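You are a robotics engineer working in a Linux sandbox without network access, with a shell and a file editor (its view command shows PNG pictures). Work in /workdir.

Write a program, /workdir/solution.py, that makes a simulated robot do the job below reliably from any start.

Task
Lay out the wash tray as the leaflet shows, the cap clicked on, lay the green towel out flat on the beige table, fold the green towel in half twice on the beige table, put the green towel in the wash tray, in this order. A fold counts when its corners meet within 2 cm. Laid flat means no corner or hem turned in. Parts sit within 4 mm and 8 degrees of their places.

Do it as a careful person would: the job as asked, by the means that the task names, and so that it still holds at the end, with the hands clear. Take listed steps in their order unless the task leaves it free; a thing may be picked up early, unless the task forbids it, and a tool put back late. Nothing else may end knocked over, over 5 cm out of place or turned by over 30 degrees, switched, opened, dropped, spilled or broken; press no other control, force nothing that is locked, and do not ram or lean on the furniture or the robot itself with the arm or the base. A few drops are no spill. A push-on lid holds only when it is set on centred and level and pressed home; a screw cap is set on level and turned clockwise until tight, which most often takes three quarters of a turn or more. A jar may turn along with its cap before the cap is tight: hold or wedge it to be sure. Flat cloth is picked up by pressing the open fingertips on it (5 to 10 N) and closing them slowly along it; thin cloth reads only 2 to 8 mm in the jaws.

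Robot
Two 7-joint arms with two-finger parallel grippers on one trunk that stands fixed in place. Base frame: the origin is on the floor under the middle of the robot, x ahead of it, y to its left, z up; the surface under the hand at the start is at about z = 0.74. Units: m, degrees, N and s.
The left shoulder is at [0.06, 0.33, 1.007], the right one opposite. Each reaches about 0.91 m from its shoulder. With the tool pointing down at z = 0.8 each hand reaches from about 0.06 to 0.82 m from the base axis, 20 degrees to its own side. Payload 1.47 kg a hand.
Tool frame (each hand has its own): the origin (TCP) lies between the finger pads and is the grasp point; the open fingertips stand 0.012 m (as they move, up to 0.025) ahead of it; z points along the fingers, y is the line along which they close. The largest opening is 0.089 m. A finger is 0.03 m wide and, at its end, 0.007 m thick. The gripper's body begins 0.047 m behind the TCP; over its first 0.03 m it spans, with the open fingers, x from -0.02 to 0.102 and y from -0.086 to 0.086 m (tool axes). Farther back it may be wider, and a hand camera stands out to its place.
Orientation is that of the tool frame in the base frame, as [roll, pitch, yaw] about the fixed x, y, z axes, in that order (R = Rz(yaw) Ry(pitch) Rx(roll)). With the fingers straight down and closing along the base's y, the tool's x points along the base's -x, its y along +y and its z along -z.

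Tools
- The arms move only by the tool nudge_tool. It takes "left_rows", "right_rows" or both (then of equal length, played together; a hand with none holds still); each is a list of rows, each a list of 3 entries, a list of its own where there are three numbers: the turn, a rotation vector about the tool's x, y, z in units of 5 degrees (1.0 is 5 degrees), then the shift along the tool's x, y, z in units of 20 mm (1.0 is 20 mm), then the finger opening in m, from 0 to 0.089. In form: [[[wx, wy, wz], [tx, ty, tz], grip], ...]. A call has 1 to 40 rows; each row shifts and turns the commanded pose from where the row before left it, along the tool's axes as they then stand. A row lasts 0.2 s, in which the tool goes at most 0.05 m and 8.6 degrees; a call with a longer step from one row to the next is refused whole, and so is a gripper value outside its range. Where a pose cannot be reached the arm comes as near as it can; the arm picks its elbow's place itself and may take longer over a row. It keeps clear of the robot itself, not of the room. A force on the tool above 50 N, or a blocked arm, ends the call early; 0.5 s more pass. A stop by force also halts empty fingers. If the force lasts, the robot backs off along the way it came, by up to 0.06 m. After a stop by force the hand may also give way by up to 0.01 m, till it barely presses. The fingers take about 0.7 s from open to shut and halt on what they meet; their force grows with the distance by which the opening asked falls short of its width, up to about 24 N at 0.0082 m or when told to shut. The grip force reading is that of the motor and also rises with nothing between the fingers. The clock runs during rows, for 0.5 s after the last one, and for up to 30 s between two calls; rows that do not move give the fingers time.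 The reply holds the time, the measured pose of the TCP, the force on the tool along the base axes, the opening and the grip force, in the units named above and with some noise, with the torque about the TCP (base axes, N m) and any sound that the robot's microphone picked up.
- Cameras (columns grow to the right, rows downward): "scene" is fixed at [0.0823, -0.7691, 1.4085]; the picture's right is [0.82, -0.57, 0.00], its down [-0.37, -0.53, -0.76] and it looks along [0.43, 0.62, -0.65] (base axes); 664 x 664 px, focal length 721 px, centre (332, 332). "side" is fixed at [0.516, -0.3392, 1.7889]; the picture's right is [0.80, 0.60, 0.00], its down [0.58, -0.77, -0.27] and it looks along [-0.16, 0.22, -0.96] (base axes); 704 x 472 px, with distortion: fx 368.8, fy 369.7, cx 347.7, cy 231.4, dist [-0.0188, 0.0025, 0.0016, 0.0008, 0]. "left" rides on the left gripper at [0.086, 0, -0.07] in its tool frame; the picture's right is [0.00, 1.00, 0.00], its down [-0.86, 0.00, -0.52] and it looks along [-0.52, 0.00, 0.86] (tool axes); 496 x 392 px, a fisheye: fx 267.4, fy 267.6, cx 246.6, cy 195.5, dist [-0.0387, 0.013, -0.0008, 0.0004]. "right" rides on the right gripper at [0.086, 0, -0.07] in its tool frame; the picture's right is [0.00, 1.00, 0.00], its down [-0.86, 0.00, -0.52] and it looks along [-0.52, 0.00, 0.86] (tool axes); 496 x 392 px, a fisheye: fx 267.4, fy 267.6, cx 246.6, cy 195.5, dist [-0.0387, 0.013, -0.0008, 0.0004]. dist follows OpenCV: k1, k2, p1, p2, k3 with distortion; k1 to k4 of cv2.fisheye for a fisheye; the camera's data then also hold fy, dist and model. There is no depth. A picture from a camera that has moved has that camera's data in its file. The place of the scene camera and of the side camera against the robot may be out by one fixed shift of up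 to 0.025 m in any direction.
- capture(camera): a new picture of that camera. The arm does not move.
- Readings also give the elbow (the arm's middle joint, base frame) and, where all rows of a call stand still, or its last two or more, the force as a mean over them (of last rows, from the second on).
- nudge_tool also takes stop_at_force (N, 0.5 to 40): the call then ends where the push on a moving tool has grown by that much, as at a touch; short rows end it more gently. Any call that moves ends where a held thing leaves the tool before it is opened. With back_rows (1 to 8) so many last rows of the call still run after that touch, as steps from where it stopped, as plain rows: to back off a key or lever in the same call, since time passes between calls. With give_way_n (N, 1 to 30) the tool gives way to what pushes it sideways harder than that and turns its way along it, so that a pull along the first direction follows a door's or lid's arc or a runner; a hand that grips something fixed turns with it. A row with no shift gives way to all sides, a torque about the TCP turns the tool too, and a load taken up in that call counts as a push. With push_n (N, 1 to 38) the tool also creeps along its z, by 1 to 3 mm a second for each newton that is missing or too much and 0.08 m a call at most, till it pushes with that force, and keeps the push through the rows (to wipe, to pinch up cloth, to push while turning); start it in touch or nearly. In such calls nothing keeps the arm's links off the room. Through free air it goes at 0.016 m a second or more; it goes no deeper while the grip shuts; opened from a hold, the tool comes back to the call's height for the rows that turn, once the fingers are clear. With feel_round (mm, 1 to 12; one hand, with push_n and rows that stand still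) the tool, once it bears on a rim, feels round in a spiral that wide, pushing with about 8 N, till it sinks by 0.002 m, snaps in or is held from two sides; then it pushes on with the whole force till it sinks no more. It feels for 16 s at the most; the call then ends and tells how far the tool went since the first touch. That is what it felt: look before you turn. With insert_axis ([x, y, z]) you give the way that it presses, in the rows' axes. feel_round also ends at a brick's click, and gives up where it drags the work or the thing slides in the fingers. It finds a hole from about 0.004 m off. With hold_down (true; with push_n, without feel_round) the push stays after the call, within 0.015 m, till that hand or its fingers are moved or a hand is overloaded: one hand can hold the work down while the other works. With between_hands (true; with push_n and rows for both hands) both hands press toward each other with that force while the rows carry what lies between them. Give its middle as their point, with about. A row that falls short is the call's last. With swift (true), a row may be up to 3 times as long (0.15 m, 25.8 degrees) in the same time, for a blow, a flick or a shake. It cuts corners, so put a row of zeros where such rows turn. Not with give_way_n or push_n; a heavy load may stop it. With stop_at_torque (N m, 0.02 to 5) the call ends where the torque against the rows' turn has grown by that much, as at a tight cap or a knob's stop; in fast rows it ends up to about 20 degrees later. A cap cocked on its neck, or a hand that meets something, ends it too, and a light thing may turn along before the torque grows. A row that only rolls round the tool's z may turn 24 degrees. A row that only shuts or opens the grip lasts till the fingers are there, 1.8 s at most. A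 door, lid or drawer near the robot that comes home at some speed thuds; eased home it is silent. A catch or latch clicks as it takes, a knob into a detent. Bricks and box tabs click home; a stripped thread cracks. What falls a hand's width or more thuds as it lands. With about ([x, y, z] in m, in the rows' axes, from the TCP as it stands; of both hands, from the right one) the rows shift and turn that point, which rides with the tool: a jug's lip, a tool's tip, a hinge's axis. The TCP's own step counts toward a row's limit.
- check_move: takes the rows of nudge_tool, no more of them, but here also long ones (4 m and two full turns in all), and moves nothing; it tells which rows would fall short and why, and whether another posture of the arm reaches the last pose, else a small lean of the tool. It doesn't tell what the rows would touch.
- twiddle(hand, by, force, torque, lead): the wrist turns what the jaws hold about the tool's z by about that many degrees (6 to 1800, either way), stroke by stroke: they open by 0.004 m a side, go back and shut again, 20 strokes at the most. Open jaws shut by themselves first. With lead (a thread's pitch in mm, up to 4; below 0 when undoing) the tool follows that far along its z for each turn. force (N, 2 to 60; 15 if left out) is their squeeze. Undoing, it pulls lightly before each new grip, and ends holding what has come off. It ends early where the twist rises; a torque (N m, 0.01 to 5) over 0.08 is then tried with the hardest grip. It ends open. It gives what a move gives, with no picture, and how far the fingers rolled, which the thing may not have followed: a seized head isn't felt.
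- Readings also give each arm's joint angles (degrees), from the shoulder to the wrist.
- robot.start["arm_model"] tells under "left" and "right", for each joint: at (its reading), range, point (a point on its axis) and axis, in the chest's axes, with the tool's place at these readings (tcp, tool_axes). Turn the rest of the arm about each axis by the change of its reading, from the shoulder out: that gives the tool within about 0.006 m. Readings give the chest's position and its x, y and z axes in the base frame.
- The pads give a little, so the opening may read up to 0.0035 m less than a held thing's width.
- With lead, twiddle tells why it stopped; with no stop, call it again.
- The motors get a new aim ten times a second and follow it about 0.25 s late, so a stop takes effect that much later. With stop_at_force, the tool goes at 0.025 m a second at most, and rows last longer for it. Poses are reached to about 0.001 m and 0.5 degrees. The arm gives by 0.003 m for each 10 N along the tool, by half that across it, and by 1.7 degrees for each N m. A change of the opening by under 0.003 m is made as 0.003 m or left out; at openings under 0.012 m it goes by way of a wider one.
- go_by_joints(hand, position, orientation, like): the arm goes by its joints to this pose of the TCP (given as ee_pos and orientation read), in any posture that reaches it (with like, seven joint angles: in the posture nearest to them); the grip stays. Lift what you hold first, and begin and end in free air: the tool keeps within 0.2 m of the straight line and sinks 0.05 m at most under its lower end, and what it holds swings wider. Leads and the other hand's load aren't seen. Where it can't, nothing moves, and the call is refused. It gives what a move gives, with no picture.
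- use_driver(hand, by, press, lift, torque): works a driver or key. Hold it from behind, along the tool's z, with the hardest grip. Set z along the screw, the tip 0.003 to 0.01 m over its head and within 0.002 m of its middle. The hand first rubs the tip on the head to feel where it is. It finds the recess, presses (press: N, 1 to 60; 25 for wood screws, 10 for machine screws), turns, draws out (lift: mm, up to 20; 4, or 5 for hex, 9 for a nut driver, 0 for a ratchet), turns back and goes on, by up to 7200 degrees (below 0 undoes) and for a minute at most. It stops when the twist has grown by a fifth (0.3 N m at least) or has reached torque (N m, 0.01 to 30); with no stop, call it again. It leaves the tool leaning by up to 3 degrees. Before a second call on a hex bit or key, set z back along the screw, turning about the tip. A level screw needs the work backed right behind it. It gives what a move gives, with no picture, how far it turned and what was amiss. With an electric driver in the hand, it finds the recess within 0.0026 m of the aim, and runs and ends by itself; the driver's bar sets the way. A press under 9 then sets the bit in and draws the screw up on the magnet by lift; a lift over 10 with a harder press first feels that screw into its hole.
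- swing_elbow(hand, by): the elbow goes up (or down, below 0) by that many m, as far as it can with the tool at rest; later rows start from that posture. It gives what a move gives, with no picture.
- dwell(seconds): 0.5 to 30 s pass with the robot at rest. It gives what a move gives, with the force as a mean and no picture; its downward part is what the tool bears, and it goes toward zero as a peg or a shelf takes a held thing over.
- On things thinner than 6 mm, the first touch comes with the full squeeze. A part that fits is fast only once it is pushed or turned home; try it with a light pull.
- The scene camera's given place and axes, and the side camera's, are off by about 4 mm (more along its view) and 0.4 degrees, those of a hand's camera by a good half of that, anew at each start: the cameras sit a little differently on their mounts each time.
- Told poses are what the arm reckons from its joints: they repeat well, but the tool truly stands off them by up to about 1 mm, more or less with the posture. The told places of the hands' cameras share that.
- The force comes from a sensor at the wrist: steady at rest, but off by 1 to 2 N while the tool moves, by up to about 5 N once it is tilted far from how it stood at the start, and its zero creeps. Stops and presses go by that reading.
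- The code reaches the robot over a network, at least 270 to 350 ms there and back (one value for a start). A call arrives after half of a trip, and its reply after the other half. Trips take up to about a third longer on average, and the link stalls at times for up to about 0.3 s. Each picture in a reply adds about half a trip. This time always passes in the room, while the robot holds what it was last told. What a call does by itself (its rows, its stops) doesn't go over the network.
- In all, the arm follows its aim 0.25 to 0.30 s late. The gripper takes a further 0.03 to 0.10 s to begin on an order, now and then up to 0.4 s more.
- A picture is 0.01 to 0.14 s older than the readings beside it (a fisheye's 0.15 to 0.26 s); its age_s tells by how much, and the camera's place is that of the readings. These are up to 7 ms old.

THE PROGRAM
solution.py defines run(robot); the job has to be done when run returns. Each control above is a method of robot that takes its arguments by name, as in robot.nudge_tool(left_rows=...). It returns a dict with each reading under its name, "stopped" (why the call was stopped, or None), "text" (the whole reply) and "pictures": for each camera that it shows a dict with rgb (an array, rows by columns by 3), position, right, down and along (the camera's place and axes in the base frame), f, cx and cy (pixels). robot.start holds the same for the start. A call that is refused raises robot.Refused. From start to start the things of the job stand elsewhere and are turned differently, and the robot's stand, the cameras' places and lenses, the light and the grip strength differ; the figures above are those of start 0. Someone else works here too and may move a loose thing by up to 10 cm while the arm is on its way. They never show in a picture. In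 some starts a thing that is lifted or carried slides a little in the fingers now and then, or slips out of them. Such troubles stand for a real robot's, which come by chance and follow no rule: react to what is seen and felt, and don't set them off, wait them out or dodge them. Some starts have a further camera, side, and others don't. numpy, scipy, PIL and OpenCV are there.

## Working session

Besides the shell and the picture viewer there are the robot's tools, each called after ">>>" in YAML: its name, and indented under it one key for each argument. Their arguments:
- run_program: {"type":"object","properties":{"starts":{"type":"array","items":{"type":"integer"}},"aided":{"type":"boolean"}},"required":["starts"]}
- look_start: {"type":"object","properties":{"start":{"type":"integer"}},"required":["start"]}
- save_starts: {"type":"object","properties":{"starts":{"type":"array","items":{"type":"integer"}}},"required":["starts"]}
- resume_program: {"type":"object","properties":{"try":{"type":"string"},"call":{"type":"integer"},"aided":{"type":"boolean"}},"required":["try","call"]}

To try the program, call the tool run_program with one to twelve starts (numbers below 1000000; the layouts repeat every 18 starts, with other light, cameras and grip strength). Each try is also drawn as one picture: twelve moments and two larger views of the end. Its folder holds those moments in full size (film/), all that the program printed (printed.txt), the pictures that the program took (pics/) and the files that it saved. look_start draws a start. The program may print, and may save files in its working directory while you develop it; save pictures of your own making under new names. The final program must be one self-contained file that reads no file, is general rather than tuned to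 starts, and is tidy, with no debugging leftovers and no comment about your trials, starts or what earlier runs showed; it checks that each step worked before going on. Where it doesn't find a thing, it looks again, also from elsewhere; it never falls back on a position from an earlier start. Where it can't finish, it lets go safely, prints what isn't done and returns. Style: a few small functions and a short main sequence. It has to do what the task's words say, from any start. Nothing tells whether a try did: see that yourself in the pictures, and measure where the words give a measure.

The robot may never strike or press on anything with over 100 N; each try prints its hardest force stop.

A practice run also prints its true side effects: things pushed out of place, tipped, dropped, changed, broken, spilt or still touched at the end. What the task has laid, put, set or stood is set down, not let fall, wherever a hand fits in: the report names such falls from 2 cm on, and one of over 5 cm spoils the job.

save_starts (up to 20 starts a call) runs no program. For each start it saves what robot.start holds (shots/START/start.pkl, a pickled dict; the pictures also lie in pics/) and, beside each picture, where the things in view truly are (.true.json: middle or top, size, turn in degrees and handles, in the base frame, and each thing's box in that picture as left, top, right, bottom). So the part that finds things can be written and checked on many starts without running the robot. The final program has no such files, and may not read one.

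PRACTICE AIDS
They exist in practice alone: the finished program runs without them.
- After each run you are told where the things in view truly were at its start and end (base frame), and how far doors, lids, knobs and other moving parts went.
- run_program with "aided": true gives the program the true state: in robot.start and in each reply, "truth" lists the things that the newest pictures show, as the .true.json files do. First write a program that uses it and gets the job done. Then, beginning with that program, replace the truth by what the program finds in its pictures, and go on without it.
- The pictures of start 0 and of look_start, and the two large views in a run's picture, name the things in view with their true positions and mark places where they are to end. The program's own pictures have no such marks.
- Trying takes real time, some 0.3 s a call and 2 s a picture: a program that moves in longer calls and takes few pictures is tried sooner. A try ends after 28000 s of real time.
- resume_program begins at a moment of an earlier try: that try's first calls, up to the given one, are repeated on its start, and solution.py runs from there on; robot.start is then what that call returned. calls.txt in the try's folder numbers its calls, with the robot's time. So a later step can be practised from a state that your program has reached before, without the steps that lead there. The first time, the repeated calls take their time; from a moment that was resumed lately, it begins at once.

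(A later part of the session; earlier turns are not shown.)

```bash
cd /workdir; cat src/parts.py ea.py; cat lib.py o3.py m.py lg.sh mkbases.py fake.py; cat build.sh; cut -c1-200 bases.py
```

```text
# ---------------------------------------------------------------- the parts of the wash tray

def label_signs(pose, view):
    """For each degree round the bottle, how surely a view shows its white label (above 0) or its yellow wall."""
    pose, normals = fit(BOTTLE, pose, [view], reaches=(0.004, 0.002))[0], np.c_[heading(np.arange(360)).T, np.zeros(360)]
    ring = at(pose[:2], pose[2]) + 0.025 * normals + np.linspace(0.04, 0.062, 5)[:, None, None] * UP
    distance, pixels = np.linalg.norm(view.place - ring, axis=-1), view.pixels(ring)
    facing = np.clip(np.sum((view.place - ring) * normals, -1) / distance - 0.2, 0, 1) * sample(view.clear, pixels)
    return np.sum(facing ** 2 / distance * np.clip(4 * sample(view.tint[..., 1], pixels) + 1.4, -1, 1), 0)


def label_bearing(signs):
    score = ndimage.uniform_filter1d(signs, 161, mode="wrap")
    return bearing(heading(np.flatnonzero(score > score.max() - 1e-4 * np.ptp(score))).sum(1))


class Part:
    """A loose part: how high over its foot the fingertips take it, and where it was last seen."""

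    def __init__(self, name, shape, tips):
        self.name, self.shape, self.tips, self.pose, self.signs = name, shape, tips, None, np.zeros(360)

    def holds(self):
        """Ways to take it, upright ones first: the yaw against its own, the lean, and its width between the fingers."""
        shape = self.shape
        sides = [(yaw, shape.width) for yaw in range(0, 360, 20 if shape.round else 180)]
        sides += [(yaw, shape.length) for yaw in (90, 270) if not shape.round and shape.length < 0.08]
        return [(yaw, lean, width) for lean in (0, -15, 15, -30, 30, -42, -54) for yaw, width in sides]

    def grasp(self, pose, hold):
        yaw, lean, width = hold
        axes = down(pose[3] + yaw, lean)
        pads = at(pose[:2], pose[2] + 0.006 + max(self.tips, 0.011 * bool(lean)))
        return pads + (0.006 - fingertip(width)) * axes[:, 2], axes

    def spot(self, views, wanted, heights=(0.0,)):
        """Takes its pose from the views, if they show it."""
        results = [] if self.pose is None else [fit(self.shape, self.pose, views)]
        for height in heights:
            if not any(agreement > 0.7 for _, agreement in results):
                results.append(find(self.shape, views, wanted, height))
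        pose, agreement = max(results, key=lambda result: result[1])
        if agreement < 0.35:
            note("spot", self.name, "NOT FOUND", results)
            return False
        if self.shape is BOTTLE:
            stayed = self.pose is not None and np.linalg.norm(pose[:2] - self.pose[:2]) < 0.008
            self.signs = stayed * self.signs + sum(label_signs(pose, view) for view in views)
            pose[3] = label_bearing(self.signs)
        elif self.pose is not None:
            pose[3] = self.pose[3] + (0 if self.shape.round else wrap(pose[3] - self.pose[3], 180))
        note("spot", self.name, pose, round(agreement, 2))
        self.pose = pose
        return True

    def off(self, goal):
        """How far it is from a pose: the shift in m, and the turn in degrees."""
        period = {BOTTLE: 360, CAP: 1e-6}.get(self.shape, 180)
        return np.linalg.norm(self.pose[:2] - goal[:2]), abs(wrap(self.pose[3] - goal[3], period))


class Layout:
    """Brings the parts to their places in the tray."""

    def __init__(self, bench):
        self.bench, self.placed = bench, []
        self.parts = [Part("soap dish", DISH, 0.010), Part("soap", SOAP, 0.014), Part("scrubber", SCRUBBER, 0.016),
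                      Part("bottle", BOTTLE, 0.046), Part("cap", CAP, 0.005)]
        self.take_stock()

    def take_stock(self):
        """Finds the parts that are not yet placed in the bench's survey, and takes all parts out of its clutter."""
        bench = self.bench
        for part in self.parts:
            if part in self.placed or part.spot(bench.views, bench.on_table, (0.0, BAY, DECK)):
                beside = cKDTree(posed(part.shape.solid, part.pose)[:, :2]).query(bench.clutter[:, :2])[0] < 0.022
                bench.clutter = bench.clutter[~beside]

    def tree(self, without):
        things = [posed(part.shape.solid, part.pose) for part in self.parts if part is not without and part.pose is not None]
        return cKDTree(np.vstack([self.bench.clutter, *things]))

    def goal(self, part):
        dish, _, _, bottle, _ = self.parts
        if part.shape is SOAP:
            return dish.pose + [0, 0, 0.004, 0]
        if part.shape is CAP:
            return bottle.pose + [0, 0, 0.086, 0]
        y, height, yaw = {DISH: (0.085, 0.020, 90), SCRUBBER: (-0.008, 0.018, 0), BOTTLE: (-0.0905, 0.008, 180)}[part.shape]
        return np.r_[self.bench.in_tray(0.1055, y)[:2], height, yaw + self.bench.tray[3]]

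    def carries(self, tree, hand, part, hold, goals):
        """Ways to carry the part to one of the goals, low ones first, each with the room that it leaves."""
        bench, (start, axes) = self.bench, part.grasp(part.pose, hold)
        load = (posed(part.shape.solid[::2], part.pose) - start) @ axes
        for height, goal, via in itertools.product((0.015, 0.05, 0.08, 0.12, 0.18), goals, ([], [(0.09, 0.2)], [(-0.02, 0.2)])):
            end, turned = part.grasp(goal, hold)
            first, last = (place + UP * max(height - foot, 0.036 * (foot > 0)) for place, foot in ((start, part.pose[2]), (end, goal[2])))
            between = [bench.in_tray(*point, start[2] - TABLE - part.pose[2] + max(height, 0.05)) for point in via]
            poses = [(first, axes)] + bench.route(hand, (first, axes), between + [last], turned)
            free = room(tree, poses, hold[2], load)
            if free > 0 and bench.reaches(hand, [(end, turned), poses[0]] + poses[::-2]):
                yield free, goal, poses

    def free_spots(self, tree, hand, part):
        """Poses on the table where the right hand can take the part upright."""
        shoulder = self.bench.model[hand].shoulder[:2]
        spots = [self.bench.in_tray(x, y, 0.01) for y in (0.23, 0.29, 0.35, 0.41) for x in (0.14, 0.08, 0.2, 0.02, -0.04)]
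        spots.sort(key=lambda spot: -round(min(tree.query(spot)[0], 0.085), 2))
        return [np.r_[spot[:2], 0, part.pose[3] + bearing(spot[:2] - shoulder) - bearing(part.pose[:2] - shoulder) + extra]
                for spot in spots if self.bench.reaches("right", [(spot + 0.15 * UP, down(180))]) for extra in (0, 50, -50)][:9]

    def plans(self, part, direct):
        """Ways to move the part, to its place if direct and else to a free spot, each with the room that it leaves."""
        bench, tree = self.bench, self.tree(part)
        for hold, hand in itertools.product(part.holds(), ("right", "left")):
            if direct and (hand == "left" or hold[1] or hold[2] > part.shape.width):
                continue
            place, axes = part.grasp(part.pose, hold)
            approach = [(place - back * axes[:, 2], axes) for back in (0, 0.03, 0.07, 0.11)]
            if not bench.reaches(hand, approach[::3]):
                continue
            free = room(tree, approach, min(hold[2] + 0.02, OPEN))
            if free < -0.02:
                continue
            turns = {BOTTLE: [0], CAP: range(0, 360, 90)}.get(part.shape, [0, 180])
            goals = [self.goal(part) + [0, 0, 0, yaw] for yaw in turns] if direct else self.free_spots(tree, hand, part)
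            way = first_roomy(self.carries(tree, hand, part, hold, goals), 0.012)
            if way:
                yield min(free, way[0]), hand, hold, *way[1:]

    def plan(self, part):
        best = first_roomy(itertools.chain(self.plans(part, True), self.plans(part, False)), 0.008)
        note("plan", part.name, best and best[:4], best and best[4][0][0])
        if not best:
            raise Failed(f"the {part.name} is out of reach")
        return best[1:]

    def approach(self, part, hand, hold):
        """Comes down to the part, looking at it on the way; False if it is not where it was."""
        bench, before = self.bench, part.pose
        bench.park(OTHER[hand])
        for back in (0.11, 0.05):
            place, axes = part.grasp(part.pose, hold)
            bench.travel(hand, place - back * axes[:, 2], axes, OPEN)
            if not part.spot([bench.look(hand)], lambda pose: np.linalg.norm(pose[:2] - before[:2]) < 0.16, [before[2]]):
                part.pose = None
                return False
            shift, twist = part.off(before)
            if shift > 0.012 or twist > 12:
                return False
        return True

    def pick(self, part, hand, hold):
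        bench, (place, axes) = self.bench, part.grasp(part.pose, hold)
        bench.move(hand, place - 0.03 * axes[:, 2], axes, min(hold[2] + 0.02, OPEN), speed=0.1, least=2)
        bench.move(hand, place, axes, stop_at_force=5)
        if np.linalg.norm(bench.place(hand) - place) < 0.008:
            bench.move(hand, grip=hold[2] + 0.004, least=2)
            bench.move(hand, grip=hold[2] - 0.012, least=5)
            if abs(bench.gap(hand) - hold[2]) < 0.006:
                return True
        self.let_go(hand, hold[2])
        return False

    def let_go(self, hand, width):
        bench = self.bench
        bench.move(hand, grip=min(width + 0.012, OPEN), least=3)
        bench.move(hand, bench.place(hand) - 0.05 * bench.axes(hand)[:, 2], speed=0.12)

    def sag(self, part, hand, hold):
        """How far the camera shows the part to hang below its intended seat in the fingers."""
        bench = self.bench
        yaw = bearing([bench.axes(hand)[1, 1], -bench.axes(hand)[0, 1]]) - hold[0]
        meant = np.r_[bench.place(hand) - part.grasp(np.array([0, 0, 0, yaw]), hold)[0], yaw]
        seen, agreement = fit(part.shape, meant, [bench.look(hand)], [2], (0.008, 0.004, 0.002))
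        note("inhand", meant, seen - meant, round(agreement, 2))
        return meant[2] - seen[2] if agreement > 0.2 else np.nan

    def set_down(self, part, hand, hold, goal, slide):
        """Lowers the part till it bears and works it in where it has met a rim; True if it is down."""
        bench, (place, axes) = self.bench, part.grasp(goal, hold)
        if goal[2] > 0:
            bench.move(hand, place + (0.028 + slide) * UP, axes, speed=0.1)
        bench.move(hand, place - 0.008 * UP, axes, speed=0.015 if goal[2] > 0 else 0.025, stop_at_force=4)
        push = 28 if part.shape is CAP else 10
        for options in ({}, {"feel_round": 4}):
            if goal[2] > 0 and bench.place(hand)[2] > place[2] + slide + (0.003 if options or part.shape is not CAP else -0.003):
                bench.move(hand, least=10, push_n=push, **options)
        note("down", bench.place(hand) - place, slide)
        return goal[2] == 0 or -0.006 < bench.place(hand)[2] - place[2] < slide + 0.004

    def shift(self, part):
        """Moves the part once: to its place if that can be done, else to a free spot."""
        bench = self.bench
        hand, hold, goal, poses = self.plan(part)
        if not self.approach(part, hand, hold) or not self.pick(part, hand, hold):
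            return
        sag = self.sag(part, hand, hold) if goal[2] > 0 else np.nan
        while True:
            bench.follow([{hand: (*pose, None)} for pose in poses], speed=0.15)
            part.pose, part.signs = goal, 0.1 * np.roll(part.signs, round(goal[3] - part.pose[3]))
            if abs(bench.gap(hand) - hold[2]) > 0.006:
                part.pose = None
                break
            slide = np.nan_to_num(self.sag(part, hand, hold) - sag) if goal[2] > 0 else 0.0
            if self.set_down(part, hand, hold, goal, np.clip(slide, 0, 0.012)):
                break
            tree = self.tree(part)
            way = first_roomy(self.carries(tree, hand, part, hold, self.free_spots(tree, hand, part)), 0.012)
            if not way:
                break
            _, goal, poses = way
        self.let_go(hand, hold[2])

    def seated(self, part):
        """Looks at the tray and the part from two sides and tells whether the part sits in its place."""
        bench, goal, views = self.bench, self.goal(part), []
        if part.off(goal)[0] > 0.02:
            return False
        for yaw in (-55, 55):
            if bench.travel("right", at(goal[:2] - 0.07 * heading(yaw), 0.16), down(yaw), OPEN):
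                views.append(bench.look("right"))
        tray, agreement = fit(TRAY, bench.tray, views)
        note("tray", tray, agreement)
        bench.tray = tray if agreement > 0.3 else bench.tray
        if not part.spot(views, lambda pose: True, ()):
            part.pose = None
            return False
        shift, twist = part.off(self.goal(part))
        rise = fit(part.shape, part.pose, views, (0, 1, 2, 3))[0][2] - goal[2]
        note("seated", part.name, shift, twist, rise)
        return shift < 0.003 and twist < 5 and rise < 0.003

    def put(self, part):
        for _ in range(12):
            if part.pose is None:
                self.bench.survey()
                self.take_stock()
            elif self.seated(part):
                return self.placed.append(part)
            elif part.pose is not None:
                self.shift(part)
        raise Failed(f"the {part.name} is not in its place")


def first_roomy(options, enough):
    """The first option whose room is enough, else the roomiest."""
    best = None
    for option in options:
        if option[0] >= enough:
            return option
        best = option if best is None or option[0] > best[0] else best
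    return best


def run(robot):
    import traceback
    robot = Spy(robot); b = Bench(robot)
    try:
        b.measure_tray(); print('tray', b.tray, b.mount['right']*1000)
        L = Layout(b)
        for part in L.parts: L.put(part)
        b.park('right')
    except Exception:
        print(traceback.format_exc())
note=print
import pickle, glob, sys, json, time
for f in ['head','motion','cam','shapes','room','parts','outline']: exec(open(f'/workdir/src/{f}.py').read())
np.set_printoptions(precision=4, suppress=True, linewidth=200)
def load(run,n):
    r=pickle.load(open(glob.glob(f'/workdir/runs/{run}/cap{n:03d}.pkl')[0],'rb')); return r
def view(r): return View(list(r['pictures'].values())[0])
def ortho(v,x0,x1,y0,y1,h,res):
    xs=np.arange(x1,x0,-res); ys=np.arange(y1,y0,-res)
    P=np.stack([*np.meshgrid(xs,ys,indexing='ij'),np.full((len(xs),len(ys)),TABLE+h)],-1)
    px=v.pixels(P).astype(np.float32)
    return cv2.remap(np.ascontiguousarray(v.rgb[:,:,::-1]),px[...,0],px[...,1],cv2.INTER_CUBIC)
def tile(ims,cols,out):
    H=max(i.shape[0] for i in ims); W=max(i.shape[1] for i in ims)
    ims=[np.pad(i,((0,H-i.shape[0]),(0,W-i.shape[1]),(0,0))) for i in ims]
    while len(ims)%cols: ims.append(ims[0]*0)
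    cv2.imwrite(out,np.vstack([np.hstack(ims[i:i+cols]) for i in range(0,len(ims),cols)]))
PAL=np.array([(140,170,180),(255,255,255),(120,120,120),(0,0,0),(30,70,120),(0,160,0),(200,160,255),(160,0,200),(0,120,255),(0,230,230),(255,0,0)],np.uint8)
def labimg(v): return (PAL[v.labels]*(0.5+0.5*v.clear[...,None])).astype(np.uint8)
TRUE={'white soap dish':DISH,'pink soap':SOAP,'orange hand scrubber':SCRUBBER,'yellow lotion bottle':BOTTLE,'white push cap':CAP}
import re
def caps(run): return sorted(int(f[-7:-4]) for f in glob.glob(f'/workdir/runs/{run}/cap*.pkl'))
def hmap(pts):
    H=np.zeros((90,150)); i=np.round((pts[:,0]-0.15)/0.01).astype(int); j=np.round((pts[:,1]+0.7)/0.01).astype(int)
    np.maximum.at(H,(i,j),pts[:,2]-TABLE)
    return cv2.resize(cv2.applyColorMap((H[::-1,::-1]/0.27*255).astype(np.uint8),cv2.COLORMAP_TURBO),None,fx=3.3,fy=3.3,interpolation=cv2.INTER_NEAREST)

_B={}
def vw(run,n,mount=np.zeros(6)):
    r=load(run,n); h=list(r['pictures'])[0]; s=int(run.split('start')[1].split('_')[0])
    if (run,h) not in _B:
        import os
        f=f'/workdir/runs/{run}/start.pkl'
        st=pickle.load(open(f if os.path.exists(f) else f'/workdir/shots/{s}/start.pkl','rb')); _B[run,h]=View(st['pictures'][h]).beige
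    v=View(r['pictures'][h],mount,_B[run,h]); v.hand=h; v.truth={t['name']:t for t in r.get('truth') or []}; v.n=n
    return v

class FakeRobot:
    Refused=Exception
    def __init__(s,n): s.start=pickle.load(open(f'/workdir/shots/{n}/start.pkl','rb'))

def runinfo(run):
    L=open(f'/workdir/runs/{run}/log.txt').read().split('\n'); tr=[l for l in L if l.startswith('tray')]
    n=[float(x) for x in re.findall(r'-?\d+\.?\d*(?:e-?\d+)?',tr[0])]
    return np.array(n[:2]), np.array(n[4:10])/1000
def towel_img(v,o,origin,res=0.0015,x0=-0.22,x1=0.26,y0=0.08,y1=0.66,text=''):
    im=ortho(v,origin[0]+x0,origin[0]+x1,origin[1]+y0,origin[1]+y1,0.004,res)
    px=lambda p:(int(round((origin[1]+y1-p[1])/res)),int(round((origin[0]+x1-p[0])/res)))
    if 'green towel' in v.truth:
        for i,c in enumerate(v.truth['green towel']['own_corners']): cv2.circle(im,px(c),2,(0,0,255),-1); cv2.putText(im,str(i),px(c),0,0.4,(0,0,255),1)
    if o is not None:
        for t in o.tips: cv2.line(im,px(t.place),px(t.place+0.02*heading(t.out)),(255,255,0),1); cv2.putText(im,'%d'%t.angle,px(t.place+0.025*heading(t.out)),0,0.35,(255,255,0),1)
        for a,b in o.long_edges()[:1]: cv2.line(im,px(a.place),px(b.place),(255,0,255),1)
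    cv2.putText(im,text,(3,12),0,0.4,(0,255,255),1)
    return im
def result_caps(run):
    L=open(f'/workdir/runs/{run}/log.txt').read().split('\n'); out=[]; n=None
    for l in L:
        m=re.match(r'  #(\d+) capture (left|right)',l)
        if m: n=int(m.group(1))
        if l.startswith('RESULT'): out.append(n)
    return out
exec(open('lib.py').read())
# o3.py cols res run[:k0:k1]...
ims=[]
for a in sys.argv[3:]:
    run,*k=a.split(':'); origin,mount=runinfo(run)
    for n in result_caps(run)[slice(*[int(x) if x else None for x in k]) if k else slice(None)]:
        v=vw(run,n); v.remount(mount if v.hand=='right' else np.zeros(6)); t0=time.time(); o=Outline(v,origin)
        T=v.truth.get('green towel',{})
        ims.append(towel_img(v,o,origin,float(sys.argv[2]),text='%s #%d a%.2f c%.2f z%d'%(run[-7:],n,o.area/SHORT/LONG,o.creases().max() if o.tips else 0,(T.get('top_z',TABLE)-TABLE)*1000)))
tile(ims,int(sys.argv[1]),'v/a.png')
import cv2,numpy as np,sys
# m.py out cols height files...
out=sys.argv[1]; cols=int(sys.argv[2]); H=int(sys.argv[3]); ims=[]
for f in sys.argv[4:]:
    im=cv2.imread(f)
    if im.shape[:2]==(392,496): im=im[::-1,::-1]
    im=cv2.resize(im,None,fx=H/im.shape[0],fy=H/im.shape[0],interpolation=cv2.INTER_AREA if H<im.shape[0] else cv2.INTER_CUBIC)
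    cv2.putText(im,f.split('/')[-1][:-4],(5,18),0,0.55,(0,255,255),1); ims.append(im)
rows=[np.hstack(ims[i:i+cols]) for i in range(0,len(ims),cols)]
W=max(r.shape[1] for r in rows)
cv2.imwrite(out,np.vstack([np.pad(r,((0,0),(0,W-r.shape[1]),(0,0))) for r in rows]))
#!/bin/bash
# lg.sh run [from] [to]
sed 's/np.float64//g; s/array//g; s/  */ /g; s/\[ /[/g; s/ q\[[^]]*\]//g' runs/$1/log.txt | sed -n "${2:-1},${3:-9999}p" | cut -c1-${W:-230}
import pickle,re,sys
exec(open('lib.py').read())
out={}
for run,call in [a.split(':') for a in sys.argv[1:]]:
    st=pickle.load(open(f'runs/{run}/start.pkl','rb')); L=open(f'runs/{run}/log.txt').read().split('\n')
    stop=[i for i,l in enumerate(L) if l.startswith(f'  #{call} ')][0]
    tr=[l for l in L[:stop] if l.startswith('tray')]
    nums=lambda s:[float(x) for x in re.findall(r'-?\d+\.?\d*(?:e-?\d+)?',s)]
    out[int(run.split('start')[1])]=dict(arm_model=st['arm_model'],chest=st['chest position'],beige={h:View(st['pictures'][h]).beige.tolist() for h in SIDE},mount=[x/1000 for x in nums(tr[0])[4:10]],tray=nums(tr[-1])[:4],f=list(st['pictures']['scene']['position']))
    print(run,L[stop][:100],out[int(run.split('start')[1])]['tray'],st['pictures']['scene']['position'])
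open('bases.py','w').write('BASES = '+repr(out)+'\n'+'''
def resume(robot):
    robot = Spy(robot)
    f = np.array(robot.capture(camera='scene')['pictures']['scene']['position'])
    key = min(BASES, key=lambda k: np.linalg.norm(BASES[k]['f'] - f)); base = BASES[key]
    robot.start = dict(robot.dwell(seconds=0.5), arm_model=base['arm_model']); robot.start['chest position'] = base['chest']
    b = Bench.__new__(Bench); Arms.__init__(b, robot)
    b.mount = {'left': np.zeros(6), 'right': np.array(base['mount'])}; b.beige = {h: np.array(v, np.float32) for h, v in base['beige'].items()}
    b.tray = np.array(base['tray']); b.grip = {h: (b.gap(h) if b.gap(h) > 0.015 else 0.0) for h in SIDE}; b.key = key
    print('base', key, b.tray)
    return b
''')
"""smoke test: kinematic stand-in that replays stored pictures. fake.py start run:n run:n ..."""
import sys, pickle, glob, os, numpy as np
from scipy.spatial.transform import Rotation as R
class Fake:
    class Refused(Exception): pass
    def __init__(s, start, pics):
        s.start = pickle.load(open(start, 'rb')); s.pics = pics; s.r = {k: v for k, v in s.start.items() if k not in ('pictures', 'truth')}; s.r.update(text='', stopped=None); s.truth = s.start.get('truth')
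    def out(s): s.r['t'] += 1; return dict(s.r, truth=s.truth)
    def capture(s, camera):
        if camera == 'scene': return dict(pictures={'scene': s.start['pictures']['scene']}, truth=s.truth, text='')
        p = pickle.load(open(s.pics.pop(0) if len(s.pics) > 1 else s.pics[0], 'rb')); s.truth = p.get('truth') or s.truth
        return dict(p, pictures={camera: list(p['pictures'].values())[0]}, text='')
    def dwell(s, seconds): return s.out()
    def go_by_joints(s, hand, position, orientation, like):
        s.r[hand + '_ee_pos'] = position; s.r[hand + '_orientation'] = orientation; return s.out()
    def nudge_tool(s, **k):
        for h in ('left', 'right'):
            p = np.array(s.r[h + '_ee_pos']); A = R.from_euler('xyz', s.r[h + '_orientation'], degrees=True).as_matrix()
            assert len(k.get(h + '_rows', [])) <= 40
            for w, t, g in k.get(h + '_rows', []):
                assert np.linalg.norm(w) * 5 <= 8.6 and np.linalg.norm(t) * .02 <= 0.05, (w, t)
                p = p + A @ np.array(t) * .02; A = A @ R.from_rotvec(np.array(w) * 5, degrees=True).as_matrix(); s.r[h + '_finger_gap'] = max(g, 0.005)
            p[2] = max(p[2], 0.767)
            s.r[h + '_ee_pos'] = p.round(4).tolist(); s.r[h + '_orientation'] = R.from_matrix(A).as_euler('xyz', degrees=True).tolist()
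        return s.out()
if __name__ == '__main__':
    pics = []
    for a in sys.argv[2:]:
        run, n = a.split(':'); fs = sorted(glob.glob(f'/workdir/runs/{run}/cap*.pkl'))
        pics += fs[:int(n[1:])] if n[0] == '<' else [f'/workdir/runs/{run}/cap{int(n):03d}.pkl']
    os.makedirs('/tmp/fk', exist_ok=True); os.chdir('/tmp/fk'); g = {}
    exec(compile(open('/workdir/solution.py').read(), 'solution.py', 'exec'), g); g['run'](Fake(f'/workdir/runs/{sys.argv[1]}/start.pkl', pics))
#!/bin/bash
# build.sh parts... -> solution.py
cd /workdir; cat "$@" > solution.py; python3 -m py_compile solution.py; date
BASES = {1: {'arm_model': {'left': {'at': [63.4, -25.72, -43.83, 113.69, -17.53, 85.67, -156.12], 'range': [[-175.0, 175.0], [-116.0, 118.0], [-175.0, 175.0], [-3.0, 181.0], [-175.0, 175.0], [-95.0, 1

def resume(robot):
    robot = Spy(robot)
    f = np.array(robot.capture(camera='scene')['pictures']['scene']['position'])
    key = min(BASES, key=lambda k: np.linalg.norm(BASES[k]['f'] - f)); base = BASES[key]
    robot.start = dict(robot.dwell(seconds=0.5), arm_model=base['arm_model']); robot.start['chest position'] = base['chest']
    b = Bench.__new__(Bench); Arms.__init__(b, robot)
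    b.mount = {'left': np.zeros(6), 'right': np.array(base['mount'])}; b.beige = {h: np.array(v, np.float32) for h, v in base['beige'].items()}
    b.tray = np.array(base['tray']); b.grip = {h: (b.gap(h) if b.gap(h) > 0.015 else 0.0) for h in SIDE}; b.key = key
    print('base', key, b.tray)
    return b
```

```bash
cd /workdir; python3 m.py v/a.png 4 330 $(ls runs/015_start11/pics/*_right.png runs/015_start11/pics/*_left.png); W=200 ./lg.sh 015_start11 1 75
```

```text
 TRUE towel [[0.551, -0.179, 0.746], [0.666, -0.245, 0.761], [0.47, 0.071, 0.748], [0.641, 0.202, 0.745]] 0.788 0.52 
 #1 capture scene real 3 took 1.6
 #2 569.3 (2.4) dwell {'seconds': 0.5} 
base 11 [0.4959 -0.3882 0. 0.05 ]
 #3 574.2 (4.9) go_by r [0.436, -0.0181, 1.0801] F[-0.1, -0.4, -0.1] g88.8/0 
 #4 capture right real 12 took 1.8
RESULT lab real 11 [[55, 209], [170, 143], [-26, 459], [145, 590]] z [6, 21, 8, 5] d01,12,23,30,02,13 [133, 372, 215, 391, 262, 447] 48 0.52
 SEEN area 0.54 crease 0.27 [([55, 207], 90, 3), ([184, 140], 62, 1), ([148, 590], 71, 16), ([-27, 461], 91, 3)]
 #5 capture scene real 14 took 1.6
 #6 577.8 (2.3) go_by r [0.5738, -0.1619, 1.0096] F[0.0, 0.2, -0.1] g88.8/0 
 #7 579.8 (1.8) nudge r [0.5731, -0.1632, 0.7857] F[0.1, 0.1, -0.1] g50.4/0 
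 #8 582.0 (3.6) nudge {'stop_at_force': 5} r [0.5747, -0.1626, 0.7665] F[0.6, 0.1, 2.3] g50.4/1 STOP
 TRUE towel [[0.552, -0.179, 0.745], [0.667, -0.245, 0.761], [0.47, 0.071, 0.748], [0.641, 0.202, 0.745]] 0.788 0.52 
 #9 584.6 (7.7) nudge {'push_n': 7} r [0.5748, -0.1624, 0.7682] F[-0.1, 0.09, 7.18] g8.1/3 
 TRUE towel [[0.555, -0.178, 0.764], [0.665, -0.242, 0.75], [0.467, 0.065, 0.748], [0.638, 0.196, 0.744]] 0.784 0.5 
 #10 586.5 (5.9) nudge r [0.574, -0.1624, 0.7681] F[1.1, 0.4, 3.7] g4.8/28 
 TRUE towel [[0.554, -0.178, 0.765], [0.662, -0.241, 0.75], [0.467, 0.065, 0.748], [0.637, 0.195, 0.744]] 0.785 0.5 
 #11 588.1 (6.0) nudge r [0.5735, -0.1624, 0.8055] F[0.3, 0.0, -0.4] g4.8/28 
 TRUE towel [[0.553, -0.178, 0.802], [0.65, -0.241, 0.745], [0.464, 0.057, 0.748], [0.633, 0.191, 0.744]] 0.802 0.5 
 #12 capture right real 43 took 2.6
 TRUE towel [[0.553, -0.178, 0.802], [0.65, -0.241, 0.745], [0.464, 0.057, 0.748], [0.633, 0.19, 0.744]] 0.802 0.5 
 #13 592.0 (9.6) nudge r [0.5735, -0.1628, 0.7931] F[0.2, -0.1, -0.4] g50.1/0 
 TRUE towel [[0.544, -0.178, 0.755], [0.678, -0.243, 0.754], [0.464, 0.057, 0.749], [0.633, 0.19, 0.744]] 0.781 0.52 
 #14 capture scene real 55 took 1.4
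LAB right 0 across 0.028 0.05 7 0 8.1/3 4.8/28 4.8/28 4.8/28 lifted [26, -3] after [-7, 1, 9] real 54
 #15 capture scene real 56 took 1.3
 #16 594.9 (1.6) nudge r [0.5721, -0.1569, 0.7848] F[0.3, 0.0, -0.1] g60.1/0 
 #17 597.1 (4.0) nudge {'stop_at_force': 5} r [0.5729, -0.1565, 0.7649] F[0.0, 0.2, 1.8] g60.1/0 STOP
 TRUE towel [[0.544, -0.179, 0.752], [0.678, -0.243, 0.754], [0.464, 0.057, 0.749], [0.633, 0.19, 0.744]] 0.781 0.52 
 #18 601.4 (11.8) nudge {'push_n': 7} r [0.5741, -0.1561, 0.7676] F[0.07, -0.1, 7.59] g9.2/5 
 TRUE towel [[0.546, -0.176, 0.768], [0.652, -0.243, 0.749], [0.464, 0.057, 0.748], [0.632, 0.189, 0.744]] 0.784 0.5 
 #19 602.7 (4.0) nudge r [0.5735, -0.1564, 0.768] F[0.2, 0.0, 3.7] g5.6/21 
 TRUE towel [[0.545, -0.177, 0.768], [0.65, -0.242, 0.748], [0.464, 0.057, 0.748], [0.631, 0.189, 0.744]] 0.783 0.5 
 #20 604.2 (5.0) nudge r [0.5719, -0.1571, 0.8052] F[0.1, 0.3, -0.6] g5.6/21 
 TRUE towel [[0.544, -0.177, 0.806], [0.614, -0.237, 0.743], [0.462, 0.047, 0.748], [0.627, 0.183, 0.744]] 0.807 0.49 
 #21 capture right real 84 took 2.2
 #22 608.1 (13.1) nudge r [0.5737, -0.1559, 0.793] F[0.1, 0.1, -0.3] g59.5/0 
 TRUE towel [[0.537, -0.179, 0.755], [0.648, -0.241, 0.743], [0.462, 0.047, 0.749], [0.627, 0.183, 0.744]] 0.78 0.51 
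 #23 capture scene real 100 took 2.1
 TRUE towel [[0.536, -0.179, 0.755], [0.648, -0.241, 0.743], [0.462, 0.047, 0.749], [0.627, 0.183, 0.744]] 0.78 0.51 
LAB right 0 across 0.035 0.06 7 0 9.2/5 5.6/21 5.6/21 5.6/21 lifted [34, 1] after [-8, -1, 0] real 99
 #24 capture scene real 103 took 3.0
 TRUE towel [[0.537, -0.179, 0.755], [0.648, -0.241, 0.743], [0.462, 0.047, 0.749], [0.627, 0.183, 0.744]] 0.78 0.51 
 #25 612.3 (11.7) nudge r [0.5633, -0.159, 0.7856] F[0.1, 0.0, -0.2] g56.4/0 
 TRUE towel [[0.538, -0.182, 0.743], [0.648, -0.241, 0.743], [0.461, 0.042, 0.749], [0.627, 0.183, 0.744]] 0.782 0.51 
 #26 614.4 (5.6) nudge {'stop_at_force': 5} r [0.5645, -0.1591, 0.7663] F[0.4, 0.0, 1.3] g53.6/1 STOP
 TRUE towel [[0.539, -0.181, 0.742], [0.648, -0.241, 0.743], [0.461, 0.042, 0.749], [0.627, 0.183, 0.744]] 0.781 0.52 
 #27 616.7 (7.7) nudge {'push_n': 7} r [0.581, -0.1468, 0.7684] F[-1.8, -1.6, 7.9] g8.1/2 
 TRUE towel [[0.574, -0.155, 0.741], [0.651, -0.242, 0.743], [0.461, 0.042, 0.749], [0.627, 0.183, 0.744]] 0.781 0.5 
 #28 618.6 (7.0) nudge r [0.5832, -0.1445, 0.7684] F[0.4, -0.8, 3.9] g4.4/28 
 TRUE towel [[0.578, -0.151, 0.741], [0.651, -0.242, 0.743], [0.461, 0.042, 0.749], [0.627, 0.183, 0.744]] 0.781 0.5 
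 #29 620.1 (6.1) nudge r [0.5828, -0.1443, 0.8057] F[0.2, 0.0, -0.6] g4.4/28 
 TRUE towel [[0.58, -0.149, 0.777], [0.651, -0.242, 0.743], [0.461, 0.042, 0.749], [0.627, 0.183, 0.744]] 0.801 0.49 
 #30 capture right real 144 took 3.3
 TRUE towel [[0.581, -0.149, 0.777], [0.651, -0.242, 0.743], [0.461, 0.042, 0.749], [0.627, 0.183, 0.744]] 0.801 0.49 
 #31 623.2 (14.7) nudge r [0.564, -0.1593, 0.7934] F[0.3, 0.0, -0.3] g54.3/0 
 TRUE towel [[0.542, -0.177, 0.743], [0.653, -0.243, 0.743], [0.461, 0.042, 0.749], [0.627, 0.183, 0.744]] 0.778 0.51 
 #32 capture scene real 162 took 3.3
LAB right 0 along 0.06 -0.005 7 0 8.1/1 4.4/28 4.4/28 4.4/27 lifted [4, -29] after [5, 2, -12] real 162
 #33 capture scene real 164 took 2.1
 #34 626.3 (3.3) nudge r [0.5622, -0.1517, 0.7854] F[0.2, 0.0, -0.3] g46.8/0 
 #35 628.3 (4.9) nudge {'stop_at_force': 5} r [0.564, -0.152, 0.7699] F[0.2, 0.0, 2.5] g43.9/0 STOP
 TRUE towel [[0.539, -0.176, 0.743], [0.655, -0.244, 0.743], [0.461, 0.042, 0.749], [0.627, 0.183, 0.744]] 0.778 0.52 
 #36 630.4 (8.4) nudge {'push_n': 7} r [0.5663, -0.1367, 0.7702] F[-0.2, -1.9, 6.5] g8.5/5 
 TRUE towel [[0.542, -0.146, 0.742], [0.655, -0.244, 0.743], [0.46, 0.04, 0.748], [0.627, 0.182, 0.744]] 0.777 0.51 
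 #37 632.4 (7.7) nudge r [0.5661, -0.1339, 0.7702] F[0.7, -0.8, 3.5] g5.2/27 
 TRUE towel [[0.542, -0.143, 0.742], [0.653, -0.243, 0.743], [0.46, 0.04, 0.748], [0.627, 0.182, 0.744]] 0.778 0.51 
 #38 633.9 (4.7) nudge r [0.5651, -0.1325, 0.8078] F[0.2, 0.2, -0.6] g5.2/28 
 TRUE towel [[0.541, -0.141, 0.777], [0.636, -0.24, 0.743], [0.46, 0.04, 0.748], [0.627, 0.182, 0.744]] 0.797 0.5 
 #39 capture right real 197 took 3.6
 TRUE towel [[0.542, -0.141, 0.777], [0.636, -0.24, 0.743], [0.46, 0.04, 0.748], [0.627, 0.182, 0.744]] 0.797 0.5 
 #40 637.2 (8.1) nudge r [0.5636, -0.1534, 0.7949] F[0.1, 0.1, -0.5] g44.9/0 
 TRUE towel [[0.539, -0.18, 0.743], [0.639, -0.241, 0.743], [0.46, 0.04, 0.748], [0.627, 0.182, 0.744]] 0.779 0.52 
 #41 capture scene real 207 took 1.9
LAB right 0 0 0.05 -0.005 7 0 8.5/4 5.2/27 5.2/27 5.2/28 lifted [11, -31] after [-3, -3, 0] real 207
```

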